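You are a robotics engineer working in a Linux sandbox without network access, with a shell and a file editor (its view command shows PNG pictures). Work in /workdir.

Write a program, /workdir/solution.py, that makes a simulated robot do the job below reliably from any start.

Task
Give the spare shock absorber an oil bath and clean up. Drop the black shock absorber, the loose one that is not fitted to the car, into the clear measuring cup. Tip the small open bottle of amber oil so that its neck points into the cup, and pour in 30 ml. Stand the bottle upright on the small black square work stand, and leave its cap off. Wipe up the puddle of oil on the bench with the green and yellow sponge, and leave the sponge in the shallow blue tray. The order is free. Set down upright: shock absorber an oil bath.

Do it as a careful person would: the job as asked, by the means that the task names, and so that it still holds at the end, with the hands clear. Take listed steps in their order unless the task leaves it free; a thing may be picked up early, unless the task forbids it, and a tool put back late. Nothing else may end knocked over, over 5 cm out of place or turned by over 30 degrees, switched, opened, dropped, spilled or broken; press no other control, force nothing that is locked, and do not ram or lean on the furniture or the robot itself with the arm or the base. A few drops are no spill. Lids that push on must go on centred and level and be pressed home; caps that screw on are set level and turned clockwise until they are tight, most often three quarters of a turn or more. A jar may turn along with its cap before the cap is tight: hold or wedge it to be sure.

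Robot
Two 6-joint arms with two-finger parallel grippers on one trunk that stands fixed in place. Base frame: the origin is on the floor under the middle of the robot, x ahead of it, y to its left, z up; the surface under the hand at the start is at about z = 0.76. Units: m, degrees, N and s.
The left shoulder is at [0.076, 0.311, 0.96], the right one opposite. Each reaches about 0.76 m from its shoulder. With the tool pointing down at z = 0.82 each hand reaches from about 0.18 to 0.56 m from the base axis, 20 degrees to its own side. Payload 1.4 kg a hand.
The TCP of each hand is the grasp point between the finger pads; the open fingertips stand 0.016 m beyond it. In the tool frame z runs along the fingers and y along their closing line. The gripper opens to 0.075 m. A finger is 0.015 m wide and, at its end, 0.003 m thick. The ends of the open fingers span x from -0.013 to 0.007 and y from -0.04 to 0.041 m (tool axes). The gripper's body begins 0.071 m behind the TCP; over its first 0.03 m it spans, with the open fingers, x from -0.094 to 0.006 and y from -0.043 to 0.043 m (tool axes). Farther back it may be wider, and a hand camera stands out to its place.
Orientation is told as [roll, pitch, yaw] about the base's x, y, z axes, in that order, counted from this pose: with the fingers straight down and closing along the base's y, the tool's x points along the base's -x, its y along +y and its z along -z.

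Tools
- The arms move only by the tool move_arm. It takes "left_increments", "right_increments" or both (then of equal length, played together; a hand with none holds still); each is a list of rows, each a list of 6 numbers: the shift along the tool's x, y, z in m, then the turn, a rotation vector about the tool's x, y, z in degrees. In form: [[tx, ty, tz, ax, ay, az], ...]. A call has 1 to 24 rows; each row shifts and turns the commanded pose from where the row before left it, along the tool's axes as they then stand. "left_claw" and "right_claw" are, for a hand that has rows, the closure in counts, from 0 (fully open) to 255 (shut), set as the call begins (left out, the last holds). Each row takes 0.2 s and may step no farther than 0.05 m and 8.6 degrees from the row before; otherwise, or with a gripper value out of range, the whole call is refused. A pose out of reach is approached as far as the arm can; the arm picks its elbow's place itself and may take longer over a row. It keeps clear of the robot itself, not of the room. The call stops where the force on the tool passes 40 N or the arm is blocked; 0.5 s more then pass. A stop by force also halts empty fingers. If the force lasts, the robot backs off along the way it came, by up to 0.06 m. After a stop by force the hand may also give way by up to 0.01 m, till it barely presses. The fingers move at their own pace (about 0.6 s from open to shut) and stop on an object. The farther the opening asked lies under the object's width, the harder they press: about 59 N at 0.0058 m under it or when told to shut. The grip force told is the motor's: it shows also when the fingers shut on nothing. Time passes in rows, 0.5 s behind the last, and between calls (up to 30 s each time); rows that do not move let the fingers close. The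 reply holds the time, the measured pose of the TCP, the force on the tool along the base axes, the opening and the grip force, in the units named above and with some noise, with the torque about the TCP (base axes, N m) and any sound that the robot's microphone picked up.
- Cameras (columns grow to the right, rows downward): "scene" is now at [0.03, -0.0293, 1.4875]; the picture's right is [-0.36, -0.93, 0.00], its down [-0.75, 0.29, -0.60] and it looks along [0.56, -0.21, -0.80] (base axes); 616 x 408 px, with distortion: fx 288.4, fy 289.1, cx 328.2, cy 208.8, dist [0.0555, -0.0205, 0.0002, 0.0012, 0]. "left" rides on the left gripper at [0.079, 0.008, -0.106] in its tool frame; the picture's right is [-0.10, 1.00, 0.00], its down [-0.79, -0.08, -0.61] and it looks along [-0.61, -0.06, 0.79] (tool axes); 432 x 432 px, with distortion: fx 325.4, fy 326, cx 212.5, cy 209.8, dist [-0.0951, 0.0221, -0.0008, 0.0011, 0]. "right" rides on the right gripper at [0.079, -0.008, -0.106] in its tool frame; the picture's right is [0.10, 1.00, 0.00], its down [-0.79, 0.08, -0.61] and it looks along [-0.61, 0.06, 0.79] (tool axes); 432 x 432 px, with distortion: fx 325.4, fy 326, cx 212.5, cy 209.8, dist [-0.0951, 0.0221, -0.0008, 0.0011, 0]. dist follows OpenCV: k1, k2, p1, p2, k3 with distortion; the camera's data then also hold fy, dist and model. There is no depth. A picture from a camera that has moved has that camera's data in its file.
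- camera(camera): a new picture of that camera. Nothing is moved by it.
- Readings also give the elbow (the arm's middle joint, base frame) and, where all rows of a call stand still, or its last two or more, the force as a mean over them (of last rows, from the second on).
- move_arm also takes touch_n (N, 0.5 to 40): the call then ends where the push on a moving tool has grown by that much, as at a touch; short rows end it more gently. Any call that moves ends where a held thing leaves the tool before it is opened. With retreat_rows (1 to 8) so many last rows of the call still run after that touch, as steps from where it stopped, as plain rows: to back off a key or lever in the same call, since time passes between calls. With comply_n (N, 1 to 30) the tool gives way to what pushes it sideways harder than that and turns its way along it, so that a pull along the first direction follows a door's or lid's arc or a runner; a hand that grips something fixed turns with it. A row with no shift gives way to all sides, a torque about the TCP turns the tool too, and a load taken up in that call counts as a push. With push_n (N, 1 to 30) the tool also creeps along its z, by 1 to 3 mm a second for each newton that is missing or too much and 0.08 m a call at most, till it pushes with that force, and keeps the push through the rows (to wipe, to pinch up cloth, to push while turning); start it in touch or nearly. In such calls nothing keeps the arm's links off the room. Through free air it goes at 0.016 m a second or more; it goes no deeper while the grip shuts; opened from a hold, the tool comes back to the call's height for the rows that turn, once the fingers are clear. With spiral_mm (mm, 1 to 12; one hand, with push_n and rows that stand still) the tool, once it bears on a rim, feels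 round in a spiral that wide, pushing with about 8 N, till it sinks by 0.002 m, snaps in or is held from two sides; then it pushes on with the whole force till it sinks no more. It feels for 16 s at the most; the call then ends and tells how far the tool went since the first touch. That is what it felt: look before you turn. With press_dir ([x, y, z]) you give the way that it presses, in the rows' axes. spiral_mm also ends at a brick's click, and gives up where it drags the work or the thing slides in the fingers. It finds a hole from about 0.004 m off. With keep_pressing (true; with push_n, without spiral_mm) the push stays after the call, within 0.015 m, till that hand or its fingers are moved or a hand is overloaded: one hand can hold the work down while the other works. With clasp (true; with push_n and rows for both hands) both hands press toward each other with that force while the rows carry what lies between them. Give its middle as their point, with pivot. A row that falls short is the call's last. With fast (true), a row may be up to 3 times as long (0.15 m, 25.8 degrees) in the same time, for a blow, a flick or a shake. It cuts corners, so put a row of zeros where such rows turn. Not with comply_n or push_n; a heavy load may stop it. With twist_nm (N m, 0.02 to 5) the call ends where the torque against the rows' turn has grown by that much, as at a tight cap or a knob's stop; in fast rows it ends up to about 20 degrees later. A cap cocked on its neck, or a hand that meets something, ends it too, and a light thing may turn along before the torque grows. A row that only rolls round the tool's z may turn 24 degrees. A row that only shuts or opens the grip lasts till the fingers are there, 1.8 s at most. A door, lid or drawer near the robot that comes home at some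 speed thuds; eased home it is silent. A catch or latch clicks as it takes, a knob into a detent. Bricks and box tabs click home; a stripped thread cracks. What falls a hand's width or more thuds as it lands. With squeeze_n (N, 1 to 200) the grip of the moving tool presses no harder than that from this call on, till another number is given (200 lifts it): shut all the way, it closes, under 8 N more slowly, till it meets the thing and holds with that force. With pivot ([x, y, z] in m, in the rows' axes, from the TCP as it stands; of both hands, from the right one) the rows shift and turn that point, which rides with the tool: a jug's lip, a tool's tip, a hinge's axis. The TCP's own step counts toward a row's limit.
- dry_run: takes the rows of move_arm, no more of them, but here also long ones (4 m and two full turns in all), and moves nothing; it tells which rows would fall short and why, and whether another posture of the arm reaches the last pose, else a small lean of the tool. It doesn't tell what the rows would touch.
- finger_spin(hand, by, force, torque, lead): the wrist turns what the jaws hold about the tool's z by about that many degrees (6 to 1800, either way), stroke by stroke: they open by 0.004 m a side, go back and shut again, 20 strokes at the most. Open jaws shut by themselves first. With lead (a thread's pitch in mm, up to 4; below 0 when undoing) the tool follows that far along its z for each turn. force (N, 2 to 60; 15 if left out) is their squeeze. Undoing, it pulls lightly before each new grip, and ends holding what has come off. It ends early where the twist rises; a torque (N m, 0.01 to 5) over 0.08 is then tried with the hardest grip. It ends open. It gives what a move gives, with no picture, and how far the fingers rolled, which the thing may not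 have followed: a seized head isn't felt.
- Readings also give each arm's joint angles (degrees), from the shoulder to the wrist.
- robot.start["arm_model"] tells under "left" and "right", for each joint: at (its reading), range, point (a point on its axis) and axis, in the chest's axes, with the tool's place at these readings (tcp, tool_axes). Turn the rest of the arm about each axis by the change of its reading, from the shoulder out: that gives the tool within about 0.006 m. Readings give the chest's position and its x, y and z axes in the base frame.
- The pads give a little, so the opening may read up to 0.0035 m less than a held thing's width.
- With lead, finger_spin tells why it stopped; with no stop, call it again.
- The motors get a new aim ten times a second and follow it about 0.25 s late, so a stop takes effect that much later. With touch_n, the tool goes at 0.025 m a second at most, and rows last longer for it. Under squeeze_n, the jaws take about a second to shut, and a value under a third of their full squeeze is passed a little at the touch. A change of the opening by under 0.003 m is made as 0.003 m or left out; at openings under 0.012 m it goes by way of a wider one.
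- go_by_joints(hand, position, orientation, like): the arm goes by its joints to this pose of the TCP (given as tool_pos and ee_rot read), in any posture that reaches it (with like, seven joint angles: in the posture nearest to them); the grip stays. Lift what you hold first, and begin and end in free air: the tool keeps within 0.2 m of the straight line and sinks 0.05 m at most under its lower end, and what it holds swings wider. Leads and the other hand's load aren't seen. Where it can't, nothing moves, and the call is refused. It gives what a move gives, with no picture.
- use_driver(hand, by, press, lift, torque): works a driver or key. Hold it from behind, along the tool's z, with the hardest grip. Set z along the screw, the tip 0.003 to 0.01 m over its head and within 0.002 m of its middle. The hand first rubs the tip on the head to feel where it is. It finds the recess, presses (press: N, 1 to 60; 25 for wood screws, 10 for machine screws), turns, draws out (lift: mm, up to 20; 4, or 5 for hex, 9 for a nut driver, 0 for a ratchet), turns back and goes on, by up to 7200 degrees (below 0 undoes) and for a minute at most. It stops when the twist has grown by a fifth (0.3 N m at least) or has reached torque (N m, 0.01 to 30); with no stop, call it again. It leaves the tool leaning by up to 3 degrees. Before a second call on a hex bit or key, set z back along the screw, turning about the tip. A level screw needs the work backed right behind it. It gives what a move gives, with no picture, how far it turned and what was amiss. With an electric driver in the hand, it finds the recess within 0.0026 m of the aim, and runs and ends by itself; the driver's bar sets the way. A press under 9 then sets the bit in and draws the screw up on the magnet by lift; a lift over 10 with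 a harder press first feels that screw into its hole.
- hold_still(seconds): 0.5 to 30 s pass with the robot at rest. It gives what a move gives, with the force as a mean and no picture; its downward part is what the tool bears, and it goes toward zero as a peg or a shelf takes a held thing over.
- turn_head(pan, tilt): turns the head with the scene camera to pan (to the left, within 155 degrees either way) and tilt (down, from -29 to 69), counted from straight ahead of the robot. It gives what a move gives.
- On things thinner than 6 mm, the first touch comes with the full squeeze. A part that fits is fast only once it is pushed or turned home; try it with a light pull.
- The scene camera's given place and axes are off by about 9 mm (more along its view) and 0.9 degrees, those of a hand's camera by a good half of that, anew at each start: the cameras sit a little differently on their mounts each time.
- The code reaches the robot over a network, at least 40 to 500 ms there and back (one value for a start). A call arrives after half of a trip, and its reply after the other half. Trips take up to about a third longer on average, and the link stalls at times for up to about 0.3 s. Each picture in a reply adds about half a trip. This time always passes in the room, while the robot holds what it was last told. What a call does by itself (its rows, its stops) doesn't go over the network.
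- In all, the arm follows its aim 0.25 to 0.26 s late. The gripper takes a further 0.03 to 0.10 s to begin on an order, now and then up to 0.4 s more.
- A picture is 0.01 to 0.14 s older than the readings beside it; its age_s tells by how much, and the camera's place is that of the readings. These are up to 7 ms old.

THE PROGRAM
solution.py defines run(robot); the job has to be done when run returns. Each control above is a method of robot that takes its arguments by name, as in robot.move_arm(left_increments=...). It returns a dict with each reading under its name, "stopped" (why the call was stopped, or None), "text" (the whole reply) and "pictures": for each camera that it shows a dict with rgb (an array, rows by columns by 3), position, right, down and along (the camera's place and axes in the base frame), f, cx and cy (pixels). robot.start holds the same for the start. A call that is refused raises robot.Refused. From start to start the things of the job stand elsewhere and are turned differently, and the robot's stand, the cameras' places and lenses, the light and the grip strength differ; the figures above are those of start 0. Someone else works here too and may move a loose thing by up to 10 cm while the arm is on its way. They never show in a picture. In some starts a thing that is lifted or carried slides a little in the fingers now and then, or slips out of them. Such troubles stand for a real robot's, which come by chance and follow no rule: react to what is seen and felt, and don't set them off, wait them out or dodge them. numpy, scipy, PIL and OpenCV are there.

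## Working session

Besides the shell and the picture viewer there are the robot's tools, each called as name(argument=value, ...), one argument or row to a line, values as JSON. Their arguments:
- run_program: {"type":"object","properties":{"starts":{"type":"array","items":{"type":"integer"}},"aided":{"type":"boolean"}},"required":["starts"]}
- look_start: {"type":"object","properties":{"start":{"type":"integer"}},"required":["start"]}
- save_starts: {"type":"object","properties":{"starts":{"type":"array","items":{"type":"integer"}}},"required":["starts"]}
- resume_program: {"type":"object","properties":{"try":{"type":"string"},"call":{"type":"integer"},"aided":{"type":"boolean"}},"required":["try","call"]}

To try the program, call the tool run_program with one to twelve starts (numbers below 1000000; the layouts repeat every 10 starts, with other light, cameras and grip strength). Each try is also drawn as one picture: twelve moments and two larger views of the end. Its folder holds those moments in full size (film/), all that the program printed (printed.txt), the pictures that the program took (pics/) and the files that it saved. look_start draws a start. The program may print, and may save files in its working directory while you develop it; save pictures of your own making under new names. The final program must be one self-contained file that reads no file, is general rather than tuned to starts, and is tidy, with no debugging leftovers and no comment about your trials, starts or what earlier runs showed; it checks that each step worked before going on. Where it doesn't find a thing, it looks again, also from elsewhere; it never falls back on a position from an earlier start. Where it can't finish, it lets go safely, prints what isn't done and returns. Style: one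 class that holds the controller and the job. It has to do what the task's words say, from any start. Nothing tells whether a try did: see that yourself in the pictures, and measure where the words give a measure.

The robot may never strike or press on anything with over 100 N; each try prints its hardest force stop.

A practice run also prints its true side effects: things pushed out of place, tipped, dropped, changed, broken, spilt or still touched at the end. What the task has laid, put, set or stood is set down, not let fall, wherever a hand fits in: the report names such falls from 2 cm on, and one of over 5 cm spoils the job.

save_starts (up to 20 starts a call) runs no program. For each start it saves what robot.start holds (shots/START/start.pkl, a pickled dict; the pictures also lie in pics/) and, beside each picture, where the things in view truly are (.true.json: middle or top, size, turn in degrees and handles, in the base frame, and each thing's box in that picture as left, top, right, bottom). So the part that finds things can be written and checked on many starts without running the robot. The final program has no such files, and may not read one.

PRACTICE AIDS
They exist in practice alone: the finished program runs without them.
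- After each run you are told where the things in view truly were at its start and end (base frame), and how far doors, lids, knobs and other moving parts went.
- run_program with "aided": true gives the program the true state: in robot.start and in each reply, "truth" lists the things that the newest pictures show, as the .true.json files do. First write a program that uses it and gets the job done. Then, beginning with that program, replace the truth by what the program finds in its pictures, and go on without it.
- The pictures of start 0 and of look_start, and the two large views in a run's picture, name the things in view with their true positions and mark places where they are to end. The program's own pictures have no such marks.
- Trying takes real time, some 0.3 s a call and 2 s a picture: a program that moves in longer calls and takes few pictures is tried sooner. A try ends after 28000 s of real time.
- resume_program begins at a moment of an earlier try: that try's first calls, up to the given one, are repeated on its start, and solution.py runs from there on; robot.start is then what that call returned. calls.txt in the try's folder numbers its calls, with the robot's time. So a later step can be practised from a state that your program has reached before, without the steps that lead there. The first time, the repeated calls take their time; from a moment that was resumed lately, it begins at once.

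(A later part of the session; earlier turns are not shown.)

```bash
cd /workdir && cat src/40_plan.py && cat final.sh && wc -l src/*.py
```

```text
    # ---------------------------------------------------------------- planning

    def balls(self, opening, name=None):
        """The gripper and what it holds, as balls (x, y, z, radius) in the tool frame."""
        finger = FINGER_BALLS + (0, opening / 2, 0, 0)
        balls = np.r_[finger, finger * (1, -1, 1, 1), BODY_BALLS]
        if name:
            points = apply(np.linalg.inv(self.grasp_of(name)), CLOUDS[name][::1 if name == "bottle" else 4])
            balls = np.r_[balls, np.c_[points, np.zeros(len(points))]]
        return balls

    def bulk(self, side, q):
        """A whole arm at these joint angles, as the centres and radii of balls."""
        joints = self.skeleton(side, q)
        limbs = [joints[..., :-1, :] + share * np.diff(joints, axis=-2) for share in (0.25, 0.5, 0.75, 1)]
        balls = self.balls(self.opening(side), self.load(side))
        balls = balls[(balls[:, 3] > 0.01) | (np.arange(len(balls)) % len(FINGER_BALLS) == 0)]
        return (np.concatenate(limbs + [apply(self.forward(side, q), balls[:, :3])], -2),
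                np.r_[np.full(12, LIMB_RADIUS), balls[:, 3]])

    @staticmethod
    def spacing(first, second):
        """The least gap between each of some sets of balls and each of some others."""
        (mine, my_radii), (theirs, their_radii) = first, second
        gaps = cdist(mine.reshape(-1, 3), theirs.reshape(-1, 3))
        gaps = gaps.reshape(len(mine), -1, len(my_radii), theirs[..., 0].size)
        gaps = (gaps - my_radii[:, None]).min((1, 2)).reshape(len(mine), len(theirs), -1, len(their_radii))
        return (gaps - their_radii).min((2, 3))

    def standing(self, skip):
        return [name for name in self.anchor if name not in skip and name not in self.holder]

    def aside(self, name, points):
        """How far points lie beside a thing's footprint."""
        long, wide, rounding, _ = FOOTPRINTS[name]
        local = apply(np.linalg.inv(self.pose(name)), points)
        return length(np.maximum(np.abs(local[..., :2]) - (long, wide), 0)) - rounding

    def room(self, poses, balls, skip=(), beside=0.008, slope=3, hollow=None):
        """How far the balls could sink at each pose before they came near a thing on the bench."""
        centres, radii = apply(poses, balls[:, :3]), balls[:, 3]
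        above = TRUNK_TOP - 3 * np.maximum(centres[..., 0] - radii - TRUNK_FRONT, 0)
        for name in self.standing(skip):
            aside = np.abs(self.aside(name, centres)) if name == hollow else self.aside(name, centres)
            top = self.spot(name)[2] + FOOTPRINTS[name][3]
            above = np.maximum(above, top - slope * np.maximum(aside - radii - beside, 0))
        return (centres[..., 2] - radii - above).min(-1)

    def strain(self, side, poses, balls=None, skip=(), tight=False):
        """The cost of poses for being near the joints' limits or near other things; tight ones may pass very near."""
        slack = self.slack(side, poses)
        cost = 10 * ramp(slack, 15, 0) ** 2 + NEVER * (slack < 0)
        if balls is not None:
            room = self.room(poses, balls, skip)
            least = self.room(poses, balls, skip, 0.004, 30) if tight else room
            cost = cost + 15 * ramp(room, 0.035, 0) ** 2 + 100 * ramp(room, 0, -0.05) + NEVER * (least < 0)
        return cost

    @staticmethod
    def cheapest(cost, purpose):
        if not np.min(cost) < NEVER:
            raise RuntimeError(f"there is no free way to {purpose}")
        return np.unravel_index(np.argmin(cost), np.shape(cost))

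    def spot(self, name):
        return place(self.pose(name))

    def viewpoint(self, side, target, distance, swing=0.0):
        """A pose that points the fingers at a target from a distance, as steeply as reach allows."""
        yaw, lean = grid(np.arange(-20, 21, 10), np.arange(5, 60, 5))
        poses = (shift(target) @ hand(heading(target - self.shoulder[side]) + swing + yaw, lean)
                 @ along(Z, -distance))
        cost = self.strain(side, poses, self.balls(OPEN, self.load(side))) + 0.1 * lean + 0.1 * np.abs(yaw)
        return poses[self.cheapest(cost, "look at the bench")]

    def vantage(self, side, name, goal):
        """A pose near a goal from which the hand's camera sees a thing past what the hand holds."""
        shot, load = self.shots[side], self.load(side)
        self.hide(shot, None, [load])
        x, y, z, yaw, back = grid(np.arange(-.12, .05, .04), np.arange(-.12, .13, .04), [.05, .08],
                                  np.arange(-40, 41, 20), [0, 15, 30] + [40] * (load != "bottle"))
        poses = shift(np.c_[x, y, z] + place(goal)) @ about(Z, yaw) @ shift(-place(goal)) @ goal @ about(Y, back)
        pixels = self.lens(shot, apply(np.linalg.inv(poses @ self.mount[side]) @ self.pose(name), CLOUDS[name]))
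        hidden = self.sample(shot["hidden"].astype(np.float32), pixels, 1).mean(-1)
        cost = (self.strain(side, poses, self.balls(self.opening(side), load)) + 50 * length(np.c_[x, y, z])
                + 20 * hidden + 80 * hidden ** 2 + 0.1 * back + 0.08 * np.abs(yaw))
        return poses[self.cheapest(cost, f"look at the {name}")]

    def plan_bottle(self):
        """Tool poses in the bottle's frame: two to look from, then the grasp."""
        bottle = self.pose("bottle")
        yaw, lean, rise = grid(np.arange(-100, 61, 5), [60, 63], [0.03, 0.055])
        grasps = along(Z, 0.055 + 0.001 * (lean - 60)) @ hand(0, lean)
        backs = [shift(share * (np.outer(rise, Z) - 0.065 * X)) for share in (1, 0.45, 0)]
        ways = about(Z, yaw)[:, None] @ np.stack([back @ grasps for back in backs], 1)
        ways = np.linalg.inv(bottle) @ shift(place(bottle)) @ ways
        cost = (self.strain("left", bottle @ ways, self.balls(OPEN), ["bottle"]).max(1)
                + self.stand_options(grasps[:, None])[1].min(1) + (lean - 60) + 60 * rise
                + 0.03 * np.abs(yaw - heading(place(bottle) - self.shoulder["left"])))
        return ways[self.cheapest(cost, "take the bottle")]

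    def stand_options(self, grasp):
        """Tool poses that stand the held bottle on the work stand, and their costs.

        At the end of the arm's reach it is set a little short of the middle, or on the near edge of its foot.
        """
        stand = self.spot("stand")
        yaw, short, tip = grid(np.arange(-50, 51, 10), [0, 0.007, 0.014], [0, 3, 6])
        facing = about(Z, heading(stand - self.shoulder["left"]))
        poses = (shift(stand + Z * STAND_TOP) @ facing @ along(X, -short) @ about(Z, yaw)
                 @ along(X, -0.021) @ about(Y, -tip) @ along(X, 0.021) @ grasp)
        cost = sum(self.strain("left", pose, self.balls(OPEN), ["stand", "bottle"])
                   for pose in (poses, along(Z, 0.03) @ poses, poses @ along(Z, -0.06)))
        return poses, cost + 0.03 * np.abs(yaw) + 300 * short + 2 * tip

    def pouring(self, azimuth, spin, tilts):
        """Tool poses that tip the held bottle toward an azimuth, its mouth low over the cup."""
        poses = (shift(self.spot("cup") + Z * CUP_HEIGHT) @ about(Z, azimuth) @ along(X, -0.008)
                 @ about(Y, tilts) @ about(Z, -spin) @ along(Z, -MOUTH) @ self.grasp_of("bottle"))
        balls = self.balls(self.opening("left"), "bottle")
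        lowest = (apply(poses, balls[:, :3])[..., 2] - balls[:, 3]).min(-1) - BENCH
        lift = np.maximum(0.010 + 0.008 * ramp(tilts, 95, 75) - self.room(poses, balls),
                          0.03 + 0.05 * ramp(tilts, 60, READY) - lowest)
        return along(Z, lift) @ poses, lift

    def plan_pour(self):
        """Which way to tip the bottle, and from where the right hand's camera watches the cup."""
        cup = self.spot("cup")
        azimuth, spin = grid(np.arange(-180, 180, 15), np.arange(-60, 61, 15))
        poses, lift = self.pouring(azimuth[:, None], spin[:, None], np.array([READY, 55, 70, 85, 100, DEEPEST]))
        pour_cost = self.strain("left", poses).max(1) + 400 * lift[:, 2:].mean(1)
        pours = np.argsort(pour_cost)[:20]
        pourer, radii = self.bulk("left", self.inverse("left", poses[pours]))

        bearing, distance, slope = grid(np.arange(10, 141, 10), np.arange(.26, .47, .04), [16, 22, 28])
        sights = shift(cup + Z * 0.02) @ about(Z, bearing) @ about(Y, slope)
        watches = (shift(place(sights @ along(X, -distance))) @ hand(bearing, 68 - slope)
                   @ shift(-place(self.mount["right"])))
        rays = np.stack(grid(np.arange(-.16, .07, .02), [-.02, 0, .02], [0], [.004]), -1)
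        backdrop = np.stack(grid(np.arange(.03, .17, .02), [-.035, 0, .035], [0]), -1)
        behind = apply(shift(cup) @ about(Z, bearing), backdrop)
        overview = self.shots["scene"]
        tinted = self.sample(self.material(overview, "bath"), self.pixels(overview, None, behind), 0).mean(-1)
        watch_cost = (self.strain("right", watches, self.balls(OPEN)) + 30 * distance + 0.25 * slope + 25 * tinted
                      + 8 * ramp(self.room(sights, rays[rays[:, 0] > 0], ["cup", "shock"]), 0, -.02)
                      + 30 * ramp(self.room(sights, rays[rays[:, 0] < 0], ["cup"]), .02, 0))
        views = np.argsort(watch_cost)[:90]

        ways = np.linspace(self.joints("right"), self.inverse("right", watches[views]), 12, axis=1)
        apart = np.minimum(self.spacing((pourer[:, :1], radii), self.bulk("right", ways[:, 6:])),
                           self.spacing((pourer, radii), self.bulk("right", ways[:, -1:])))
        sight = self.spacing((pourer[:, 2:], radii), (apply(sights[views], rays[1::3, :3]), np.zeros(1)))
        cost = (pour_cost[pours, None] + watch_cost[views] + 30 * ramp(sight, .03, .01)
                + 25 * ramp(apart, .11, .05) + NEVER * (apart < .05))
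        i, j = self.cheapest(cost, "pour")
        self.note("pour plan", azimuth[pours[i]], spin[pours[i]], lift[pours[i]], bearing[views[j]], distance[views[j]], slope[views[j]], apart[i, j], sight[i, j], cost[i, j])
        return azimuth[pours[i]], spin[pours[i]], watches[views[j]]

    def from_above(self, name, grasps, cost):
        """The cheapest of these grasps, either way round, after two poses to look from on the way there."""
        side, pose = ARM[name], self.pose(name)
        grasps, cost = np.r_[grasps, about(Z, 180.0) @ grasps], np.r_[cost, cost]
        ways = self.eased(side, pose @ grasps[:, None] @ along(Z, [-0.11, -0.05, 0]))
        ways[:, 2] = pose @ grasps
        skip = [name, self.support.get(name)]
        cost = cost + self.strain(side, ways, self.balls(GRIPS[name][2]), skip, tight=True).max(1)
        return np.linalg.inv(pose) @ ways[self.cheapest(cost, f"take the {name}")]

    @staticmethod
    def pinch(lean, side=0.0, skew=0.0):
        """The tool's pose in the frame of the lying shock when the fingertips take it near its far end."""
        lowest = 0.006 * np.abs(np.sin(np.radians(lean))) + 0.012 * np.abs(np.sin(np.radians(side)))
        return along(Z, 0.002 + lowest) @ along(X, 0.016) @ hand(skew, lean, side) @ along(Z, -0.016)

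    def plan_shock(self):
        """The shock is taken with the fingers slanted back, so that tipping the hand forward hangs it upright.

        Where room is short the fingers come down askew, and turn it as they shut.
        """
        lean, side, skew = grid(np.arange(SLANT, 36, 5), np.arange(-20, 21, 10), np.arange(-30, 31, 15))
        cost = np.where(lean > SLANT + 5, 6 + 0.1 * np.abs(lean), 0.3 * (lean - SLANT))
        return self.from_above("shock", self.pinch(lean, side, skew), cost + 0.4 * np.abs(side) + 0.7 * np.abs(skew))

    def rest_options(self, grasp):
        """Poses of the held shock on bare bench in which it can be taken with slanted fingers, and their costs."""
        apart = length(BENCH_MAP - place(self.origin["shock"]))
        bare = (self.on_bench(self.shots["scene"], "bench") > 0.5) | (apart < 0.045)
        free = (ndimage.distance_transform_edt(np.pad(bare, 1))[1:-1, 1:-1] * 0.003 > 0.05) & (apart < 0.15)
        spots = BENCH_MAP[::6, ::6][free[::6, ::6]]
        rests = (shift(spots)[:, None] @ about(Z, np.arange(-180, 180, 15))).reshape(-1, 4, 4)
        laying, taking = (self.strain("left", rests @ pose, self.balls(OPEN), ["shock"])
                          + self.strain("left", rests @ pose @ along(Z, -0.06))
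                          for pose in (grasp, np.array([about(Z, 0.0), about(Z, 180.0)])[:, None] @ self.pinch(SLANT)))
        near = np.min([self.aside(name, place(rests)) for name in self.standing([])], 0)
        moved = np.linalg.inv(self.origin["shock"]) @ rests
        return rests, (laying + taking.min(0) + 20 * ramp(near, 0.08, 0.04) + NEVER * (near < 0.04)
                       + 20 * length(place(moved)) + 0.01 * length(rotvec(moved)))

    def bath_options(self, grasp):
        """Pairs of tool poses that stand the held shock in the cup, and their costs.

        Its foot goes down through the middle, well clear of the rim; then it is set near the far wall.
        """
        azimuth, tilt, top = grid(np.arange(-120, 121, 15), [12, 16, 22, 28, 36], [0.014, 0.011, 0.008, 0.005])
        foot = top - 0.0385 * np.sin(np.radians(tilt))
        poses = (shift(self.spot("cup") + Z * (CUP_FLOOR + 0.008)) @ about(Z, azimuth[:, None])
                 @ along(X, np.c_[np.minimum(foot, 0), foot]) @ about(Y, tilt[:, None] - 90)
                 @ shift([0.0225, 0, -0.008]) @ grasp)
        balls = self.balls(0.022)
        lowest = (apply(poses[:, 1], balls[:, :3])[..., 2] - balls[:, 3]).min(-1) - BENCH
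        room = self.room(poses[:, 1], balls, self.standing(["cup"]), 0.0045, 12, hollow="cup")
        lift = np.maximum(np.maximum(0.003 - room, 0.022 - lowest), 0)
        poses = along(Z, lift[:, None] + (0.022, 0)) @ poses
        cost = (self.strain("left", poses, balls, ["shock", "cup"]).sum(1) + 700 * (lift + 0.014 - top) + 0.6 * tilt
                + 6 * ramp(lowest + lift, 0.035, 0.022)
                + 0.02 * np.abs(azimuth - heading(self.spot("cup") - self.shoulder["left"])))
        self.note("bath", *(a[np.argmin(cost)] for a in (azimuth, tilt, top, lift)))
        return poses, cost

    def plan_sponge(self):
        lean, side = grid(np.arange(-10, 41, 10), np.arange(-15, 16, 5))
        grasps = along(Z, 0.016) @ hand(0, lean, side) @ along(Z, -0.014)
        target = self.spot("sponge") if self.puddle is None else self.puddle.mean(0)
        wipes = shift(target) @ about(Z, np.arange(-90, 136, 15)) @ along(Y, [[-0.04], [0.04]])
        cost = (self.tray_options(grasps[:, None, None])[1].min(1) + 0.5 * np.abs(side) + 0.15 * np.abs(lean - 15)
                + np.sort(self.strain("right", wipes @ grasps[:, None, None]).max(1))[:, 2])
        return self.from_above("sponge", grasps, cost)

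    def tray_options(self, grasp):
        """Runs of tool poses that put the held sponge into the tray, and their costs.

        It hovers with one corner low, dips that corner in, slides it up to the walls and lies down.
        """
        flip, sign, roll, pitch = (a[:, None] for a in grid([0, 180], [-1, 1], [0, 5, 10, 15], [0, 5, 10]))
        poses = (self.pose("tray") @ about(Z, flip) @ along(Z, TRAY_FLOOR + np.array([.022, .004, 0, 0]))
                 @ along(X, np.array([.008, .008, -.003, -.003]) - .045)
                 @ along(Y, sign * (np.array([.005, .005, -.002, 0]) - .030))
                 @ about(Y, -np.maximum(pitch, [13, 13, 13, 0])) @ about(X, sign * np.maximum(roll, [14, 14, 4, 0]))
                 @ along(X, .045) @ along(Y, sign * .030) @ grasp)
        cost = self.strain("right", poses[..., ::3, :, :], self.balls(OPEN), ["tray", "sponge"]).max(-1)
        return poses, cost + (0.7 * roll + pitch).ravel()

    def plan_press(self):
        """Tool poses that touch the sponge's higher end and sink into it, drawing it off the tray's rim."""
        tray, lengthwise = self.pose("tray"), self.pose("sponge")[:3, 0]
        high = np.sign(tray[:3, 0] @ lengthwise * lengthwise[2])
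        yaw, lean, side = grid(np.arange(-180, 180, 15), np.arange(-30, 51, 5), np.arange(-20, 21, 5))
        tips = tray @ shift([(0.031 * high, 0, 0.052), (0.021 * high, 0, 0.024)])
        poses = tips @ hand(yaw, lean, side)[:, None] @ along(Z, -0.016)
        cost = self.strain("right", poses, self.balls(PRESS_OPENING), ["tray", "sponge"]).max(1)
        return poses[self.cheapest(cost + 0.1 * np.abs(lean) + 0.6 * np.abs(side)
                                   + 20 * np.sin(np.radians(yaw)) ** 2, "press the sponge in")]

    def plan_stroke(self, puddle):
        """Tool poses along a stroke of the held sponge that begins beside the puddle and covers most of it."""
        yaw, way, offset, before, beyond = grid(np.arange(-180, 180, 15), [-1, 1], np.arange(-.02, .03, .01),
                                                np.arange(.025, .07, .01), np.arange(0, .05, .01))
        local = apply(about(Z, -yaw), puddle)
        middle = (local.max(1) + local.min(1)) / 2 + np.outer(offset, X)
        local = local - middle[:, None]
        missed = ((np.abs(local[..., 0]) > 0.038) | (way[:, None] * local[..., 1] > beyond[:, None] + 0.01)).mean(1)
        across = way[:, None] * np.linspace(-before, beyond, 6, axis=1)
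        run = (about(Z, yaw) @ shift(middle))[:, None] @ along(Y, across)
        gap = np.min([self.aside(name, apply(run, SOLE)).min((1, 2)) for name in self.standing([])], 0)
        poses = run @ self.grasp_of("sponge")
        roll = self.inverse("right", poses[:, 3])[:, 5]
        cost = (self.strain("right", poses, self.balls(self.opening("right"))).max(1) + 0.01 * np.abs(roll)
                + 15 * ramp(gap, .035, .015) ** 2 + 150 * missed + NEVER * ((missed > 0.3) | (gap < 0.015))
                + 250 * (0.065 - before) + 100 * (0.04 - beyond) + 150 * np.abs(offset))
        self.note("stroke", *(a[np.argmin(cost)] for a in (yaw, way, offset, before, beyond, missed, gap, cost)))
        return poses[self.cheapest(cost, "wipe")]

#!/bin/bash
# tidy build without dev notes
cd /workdir; cat $(ls src/*.py | grep -v 98_note) | grep -v "self.note(" > solution.py
printf '\n\ndef run(robot):\n    OilBath(robot).run()\n' >> solution.py
python -c "import ast;ast.parse(open('solution.py').read())"; wc -l solution.py
  100 src/00_head.py
  108 src/05_models.py
  164 src/10_state.py
  295 src/20_vision.py
  130 src/30_motion.py
  272 src/40_plan.py
   75 src/45_dose.py
  353 src/50_job.py
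    2 src/98_note.py
 1499 total
```

```bash
cd /workdir && cat src/50_job.py
```

```text
    # ---------------------------------------------------------------- looking

    def insist(self, name, seen):
        """A thing has to be seen in its place, unless the head camera has twice found it there since."""
        if not seen:
            self.misses[name] += 1
            if self.misses[name] < 3:
                raise RuntimeError(f"the {name} is not where it was expected")

    def look(self, camera, needed=None):
        """Take a picture with a hand's camera and fit all that it shows; a needed thing has to be there.

        The held shock is left out: its tilt hardly shows in that view and is better known from the grasp.
        """
        shot, load = self.shoot(camera), self.load(camera)
        if not load:
            self.see(shot, camera, stray=0)
        elif load != "shock":
            self.jostle(load, 0.1)
            self.see(shot, load, stray=0.01)
        if needed:
            self.insist(needed, self.see(shot, needed, leeway=0.02) or self.see(shot, needed, 0.005, 0.3, leeway=0))
        for name in self.standing([needed, *self.support, *self.support.values()]):
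            if self.steepness(shot, name) > 25:
                self.see(shot, name, 0.005, least=0.65, leeway=0)
        return shot

    def on_bench(self, shot, material):
        """A map of how much the bench looks like a material; it is blank where a thing hides the bench."""
        self.hide(shot, None, self.anchor)
        return self.sample(self.masked(shot, material), self.pixels(shot, None, BENCH_MAP))

    def find_puddle(self, shot):
        """Note the largest patch of oil that lies on bare bench."""
        oil, bare = self.on_bench(shot, "oil"), self.on_bench(shot, "bench")
        near = self.puddle is None or length(BENCH_MAP - self.puddle.mean(0)) < 0.08
        labels, count = ndimage.label(ndimage.binary_opening((oil > 0.5) & near, np.ones((3, 3))))
        for patch in sorted((labels == label + 1 for label in range(count)), key=np.sum, reverse=True):
            around = np.abs(ndimage.distance_transform_edt(~patch) - 5) < 2
            self.note("patch", patch.sum(), BENCH_MAP[patch].mean(0), (bare[around] < 0.5).mean())
            if (bare[around] < 0.5).mean() < 0.25:
                self.puddle = BENCH_MAP[patch]
                return

    def check_wipe(self, shot):
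        """Streaks that a wipe has left become the puddle to be wiped next."""
        oil = np.maximum(self.on_bench(shot, "oil"), self.on_bench(shot, "streak"))
        spots = BENCH_MAP[(oil > 0.5) & ndimage.minimum_filter(np.isfinite(oil), 5)]
        streaks = spots[cdist(spots, self.puddle).min(1) < 0.012]
        self.note("streaks", len(streaks))
        if len(streaks) > 3:
            self.puddle = streaks
            self.done.discard("wipe")

    def find(self, shot, name, within):
        """Tell whether a picture from above shows a thing: where it was, or else somewhere on the bench."""
        support = self.support.get(name)
        if support in ("stand", "tray") and self.aside(support, self.spot(name)[None])[0] > 0:
            self.set_free(name)
        plain = name in self.anchor and support != "cup"
        return plain and self.see(shot, name, 0.01, least=0.55, leeway=0.01) or self.search(shot, name, within)

    def survey(self):
        """Clear the head camera's view and find all that is still needed, from elsewhere if need be."""
        for side in ("right", "left"):
            self.park(side)
        wanted = {name for step in STEPS if step not in self.done for name in STEPS[step][0]}
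        missing = [name for name in SHAPES if name in wanted and name not in self.holder]
        for camera, aim, within in (("scene", (0, 55), .14), ("scene", (15, 48), .25), ("scene", (-15, 60), 1),
                                    ("left", (.52, .15), 1), ("right", (.52, -.10), 1)):
            if camera == "scene":
                self.reading = self.robot.turn_head(pan=aim[0], tilt=aim[1])
            elif self.load(camera):
                continue
            else:
                self.travel(camera, self.viewpoint(camera, np.r_[aim, BENCH], 0.22))
            shot = self.shoot(camera)
            missing = [name for name in missing if not self.find(shot, name, within)]
            if "wipe" not in self.done:
                self.find_puddle(shot)
            elif self.support.get("sponge") != "tray":
                self.check_wipe(shot)
            if camera in SIDES:
                self.park(camera)
            if not missing and self.puddle is not None:
                return
        self.misses.update(dict.fromkeys(missing, 0))

    def calibrate(self):
        """Look at the things from several sides with each hand, which shows up the arms' errors."""
        for side, names in (("left", ("cup", "stand", "bottle")), ("right", ("tray", "sponge"))):
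            middle = np.mean([self.spot(name) for name in names], 0)
            for swing in (35, -35):
                self.travel(side, self.viewpoint(side, middle, 0.2, swing))
                self.look(side)
            if side == "left":
                self.hover_over("cup")
                self.look(side)
                self.park(side)
        self.find_puddle(self.shots["scene"])

    def hover_over(self, name, swing=0.0):
        side = ARM.get(name, "left")
        self.travel(side, self.viewpoint(side, self.spot(name) + Z * FOOTPRINTS[name][3] / 2, 0.13, swing))

    # ---------------------------------------------------------------- handling

    def set_free(self, name):
        """Believe that a thing which has left the fingers rests on what lies below it."""
        pose, below, height = self.pose(name), None, BENCH
        for support, top in (("stand", STAND_TOP), ("tray", TRAY_FLOOR)):
            if support in self.anchor and (np.abs(place(np.linalg.inv(self.pose(support)) @ pose)[:2])
                                           < FOOTPRINTS[support][:2]).all():
                below, height = support, BENCH + top
        self.assume(name, shift(np.r_[place(pose)[:2], height]) @ about(Z, heading(pose[:3, 0])), below, 0.2)

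    def fetch(self, name):
        """Take a thing unless it is held already, looking at it anew on the way there.

        The fingertips may meet the bench beside the thin shock, so they come down on it slowly.
        """
        side = ARM[name]
        if self.load(side) == name:
            return
        self.put_back(side)
        if name == "bottle":
            self.hover_over(name)
            self.look(side, name)
        wide, asked, squeeze = GRIPS[name][2:]
        way = {"bottle": self.plan_bottle, "shock": self.plan_shock, "sponge": self.plan_sponge}[name]()
        self.travel(side, self.pose(name) @ way[0])
        for stage in way[1:]:
            self.look(side, name)
            if self.opening(side) > wide + 0.005:
                self.grip(side, wide)
            self.move(side, self.pose(name) @ stage, 0.15 if name == "shock" else 0.3)
        self.settle(side, self.pose(name) @ way[-1])
        self.note("grasping", name)
        self.jostle(name, 0.15)
        self.grip(side, asked, squeeze)
        if not self.holds(side, name):
            raise RuntimeError(f"the fingers missed the {name}")
        tool, pose = self.tool(side), self.pose(name)
        pose = pose @ about(Z, heading(tool[:3, 1]) - heading(pose[:3, 1]))
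        pose = pose @ along(Y, place(np.linalg.inv(pose) @ tool @ along(Z, 0.015))[1])
        self.assume(name, pose, side, 0.15)
        self.origin[name] = pose
        self.move(side, self.eased(side, along(Z, 0.04) @ tool), 0.3)
        self.look(side)

    def release(self, side, opening=OPEN):
        self.note("releasing", self.load(side))
        self.set_free(self.load(side))
        self.grip(side, opening)

    def set_down(self, side, goal, support=None):
        """Lower what the hand holds until it stands at the tool's goal, let go and back off.

        A support has to be felt first: it keeps the tool from sinking past the goal.
        """
        self.move(side, along(Z, 0.010) @ goal, 0.25)
        self.settle(side, along(Z, 0.010) @ goal)
        self.move(side, along(Z, -0.003) @ goal, 0.12)
        if support:
            self.insist(support, place(self.tool(side))[2] > place(goal)[2] - 0.004)
        self.release(side)
        self.move(side, self.eased(side, goal @ along(Z, -0.06)), 0.4)

    def put_back(self, side):
        """Return what a hand holds, if anything, to the place it was taken from."""
        name = self.load(side)
        if name:
            goal = self.origin[name] @ self.grasp_of(name)
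            self.travel(side, self.eased(side, along(Z, 0.03) @ goal))
            self.set_down(side, goal)

    def carry(self, name, target, options, height):
        """Bring a thing above its target, looking at that on the way; returns the cheapest option."""
        side = ARM[name]
        self.fetch(name)
        poses, cost = options(self.grasp_of(name))
        goal = poses[self.cheapest(cost, f"reach the {target}")].reshape(-1, 4, 4)[0]
        self.travel(side, self.vantage(side, target, goal))
        self.look(side, target)
        poses, cost = options(self.grasp_of(name))
        choice = self.cheapest(cost, f"reach the {target}")
        hover = along(Z, height) @ poses[choice].reshape(-1, 4, 4)[0]
        self.travel(side, hover)
        self.settle(side, hover, 0.003)
        self.insist(target, self.glimpse(self.look(side), target, name))
        return options(self.grasp_of(name))[0][choice]

    # ---------------------------------------------------------------- the job

    def wipe(self):
        if self.puddle is None:
            raise RuntimeError("the puddle has not been found")
        self.fetch("sponge")
        stroke = self.plan_stroke(self.puddle)
        self.travel("right", along(Z, 0.02) @ stroke[0])
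        pressed = along(Z, -0.004) @ stroke
        self.follow("right", np.r_[along(Z, [0.006]) @ stroke[0], pressed[1:]], 0.25)
        self.move("right", pressed[1], 0.3)
        self.move("right", pressed[-1], 0.3)
        self.rise("right", 0.04)
        self.look("right")

    def look_at_tray(self):
        """Tell how the sponge lies in the tray: how far off its middle, how much turned, how high its upper end."""
        self.jostle("tray", 0.2)
        self.jostle("sponge", 0.5)
        shot = self.shoot("right")
        if not self.see(shot, "sponge"):
            raise RuntimeError("the sponge is not to be seen at the tray")
        self.insist("tray", self.see(shot, "tray", stray=0.005, least=0.35) or self.glimpse(shot, "tray", "sponge"))
        lying = np.linalg.inv(self.pose("tray")) @ self.pose("sponge")
        self.note("lying", place(lying), np.degrees(lying[1:3, 0]))
        return np.abs(place(lying)), np.degrees(np.arcsin(abs(lying[1, 0]))), lying[2, 3] + 0.045 * abs(lying[2, 0])

    def stow_sponge(self):
        for pose in self.carry("sponge", "tray", self.tray_options, 0.0)[1:]:
            self.move("right", pose, 0.2)
        self.release("right")
        self.rise("right", 0.025)
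        self.move("right", self.eased("right", self.tool("right") @ along(Z, -0.08)), 0.4)
        offset, turned, _ = self.look_at_tray()
        if self.support.get("sponge") != "tray" or offset[0] > 0.015 or offset[1] > 0.007 or turned > 8:
            raise RuntimeError("the sponge lies askew on the tray")

    def seat_sponge(self):
        """The sponge is a tight fit, so that one end stays on the rim until it is pressed in."""
        if self.support.get("sponge") != "tray":
            raise RuntimeError("the sponge is not at the tray")
        self.hover_over("sponge")
        self.look_at_tray()
        touching, sunk = self.plan_press()
        self.grip("right", PRESS_OPENING)
        self.travel("right", touching)
        self.press("right", sunk, 11)
        self.hover_over("sponge")
        self.grip("right", OPEN)
        self.assume("sponge", self.pose("tray") @ along(Z, TRAY_FLOOR), "tray")
        if self.look_at_tray()[2] > 0.65 * TRAY_RIM:
            raise RuntimeError("the sponge still rests on the rim")

    def pour(self):
        self.fetch("bottle")
        azimuth, spin, watch = self.plan_pour()
        self.travel("left", self.pouring(azimuth, spin, np.array(READY))[0])
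        self.travel("right", watch)
        self.look("right", "cup")
        self.gauge()
        try:
            self.follow("left", self.pouring(azimuth, spin, np.linspace(READY, FIRST - 5, 8))[0], 0.4)
            self.dose((azimuth, spin))
        finally:
            if self.load("left"):
                self.follow("left", self.pouring(azimuth, spin, np.linspace(self.tilt(), READY, 12))[0], 0.5)
        self.park("right")

    def stand_bottle(self):
        self.set_down("left", self.carry("bottle", "stand", self.stand_options, 0.025), "stand")
        self.look("left", "bottle")
        if self.support.get("bottle") != "stand":
            raise RuntimeError("the bottle is beside the work stand")

    def fetch_shock(self):
        """Where the shock cannot be taken with slanted fingers, it is first laid down where it can."""
        self.fetch("shock")
        grasp = self.grasp_of("shock")
        if np.degrees(np.arcsin(grasp[0, 2])) > SLANT + 11:
            rests, cost = self.rest_options(grasp)
            self.note("rest", place(rests[cost.argmin()]), heading(rests[cost.argmin(), :3, 0]), cost.min())
            if cost.min(initial=NEVER) < NEVER:
                self.origin["shock"] = rests[cost.argmin()]
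                self.put_back("left")
                self.fetch("shock")

    def stand_shock(self):
        """Its ends are round, so the shock is stood close to the cup's wall and leans on that."""
        entry, goal = self.carry("shock", "cup", self.bath_options, 0.043)
        believed = self.spot("cup")
        self.move("left", entry, 0.2)
        shot = self.shoot("left")
        self.insist("cup", self.see(shot, "cup", 0.005, 0.45, leeway=0.01) or self.glimpse(shot, "cup", "shock"))
        goal = shift(self.spot("cup") - believed) @ goal
        self.settle("left", along(Z, 0.020) @ goal)
        self.move("left", along(Z, -0.001) @ goal, 0.12)
        self.release("left", self.opening("left") + 0.008)
        self.assume("shock", self.pose("cup"), "cup", 0)
        self.move("left", along(Z, 0.043) @ goal, 0.2)
        self.grip("left", OPEN)

    def bathe_shock(self):
        if self.support.get("shock") != "cup":
            self.fetch_shock()
            self.stand_shock()
        for swing in (0, 40, -40):
            self.hover_over("cup", swing)
            shot = self.look("left")
            if not self.see(shot, "cup", 0.005, 0.3, leeway=0.01):
                continue
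            inside = np.zeros(shot["gripper"].shape, np.uint8)
            self.fill(inside, self.pixels(shot, "cup", rings([(CUP_FLOOR, CUP_BORE), (0.04, CUP_BORE)])))
            self.note("bathed", self.material(shot, "black")[inside > 0].mean())
            if self.material(shot, "black")[inside > 0].mean() > 0.03:
                return
        raise RuntimeError("the shock absorber is not to be seen in the cup")

    def regroup(self):
        """Open the empty hands, take the arms out of the way and look at the bench again."""
        for side in SIDES:
            if not self.load(side) and self.opening(side) < OPEN - 0.003:
                self.grip(side, OPEN)
            if not self.load(side) and place(self.tool(side))[2] < 0.92:
                self.rise(side, 0.06)
        self.survey()

    def attempt(self, action, *arguments):
        try:
            action(*arguments)
            return True
        except Exception as trouble:
            print(f"{action.__name__}: {trouble}")
            return False

    def run(self):
        """Work through the steps and try again where one fails.

        After every other failure the hands put back what they hold and the other half of the job goes first.
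        """
        self.attempt(self.regroup)
        if not self.attempt(self.calibrate):
            self.attempt(self.regroup)
        tries = {step: count for step, (_, count, _) in STEPS.items()}
        order = list(STEPS)
        while step := next((step for step in order if step not in self.done and tries[step]), None):
            tries[step] -= 1
            if self.attempt(getattr(self, step)):
                self.done.add(step)
            elif tries[step] % 2 == 0:
                order = order[3:] + order[:3]
                for side in SIDES:
                    self.attempt(self.put_back, side)
            if step not in self.done or "bottle" not in self.holder:
                self.attempt(self.regroup)
        for side in SIDES:
            self.attempt(self.put_back, side)
            self.attempt(self.park, side)
        print(f"The cup was last measured at {self.poured:.1f} ml of oil.")
        for step, (_, _, amiss) in STEPS.items():
            if step not in self.done:
                print(f"Not done: {amiss}.")
```

```bash
cd /workdir && cp -r src tmp/src_v7 && sed -i 's/\[12, 16, 22, 28, 36\], \[0.014, 0.011, 0.008, 0.005\])/[9, 14, 20, 28, 36], [0.011, 0.008, 0.005])/; s/700 \* (lift + 0.014 - top)/700 * (lift + 0.011 - top)/' src/40_plan.py && grep -n "0.011" src/40_plan.py && ./build.sh && cat tmp/shk2.py
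```

```text
204:        azimuth, tilt, top = grid(np.arange(-120, 121, 15), [9, 14, 20, 28, 36], [0.011, 0.008, 0.005])
214:        cost = (self.strain("left", poses, balls, ["shock", "cup"]).sum(1) + 700 * (lift + 0.011 - top) + 0.6 * tilt
1569 solution.py
"""shk2.py RUN...: true shock axis in the cup at each call of the insertion (mm along the hand's heading)"""
import pickle,sys,glob,numpy as np
for pre in sys.argv[1:]:
  for d in sorted(glob.glob(f'/workdir/runs/{pre}*')):
    L=pickle.load(open(d+'/log.pkl','rb'))
    seq=[e for e in L['log'] if e[0]=='sent' and e[1]=='left']
    held=[i for i,e in enumerate(seq) if e[4]=='shock']
    if not held: continue
    k=held[-1]; print(d.split('/')[-1]); c0=None
    for i in range(k-6,k+3):
        e=seq[i]; s,c=e[5]['shock absorber'],e[5]['measuring cup']
        if s['centre'][2]>.85: continue
        z=e[2][-1][:3,2]; u=z[:2]/np.linalg.norm(z[:2]); v=np.array([-u[1],u[0]])
        if c0 is None: c0=np.array(c['centre'][:2])
        r=1000*(np.array(s['centre'][:2])-c['centre'][:2]); cm=1000*(c['centre'][:2]-c0)
        print('   rows %2d %s centre %3.0f %3.0f foot z %3.0f tilt %d yaw %4.0f | cup %2.0f %2.0f t%d | open %.1f pitch %.0f F %s'%(len(e[2]),'held' if e[4] else 'free',r@u,r@v,1000*(s['foot_top_z'][0]-.76),s['tilt'],(s['yaw']-np.degrees(np.arctan2(u[1],u[0]))+90)%180-90,cm@u,cm@v,c['tilt'],1000*e[3]['left_opening'],e[3]['left_ee_rot'][1],e[3]['left_contact_force']))
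```

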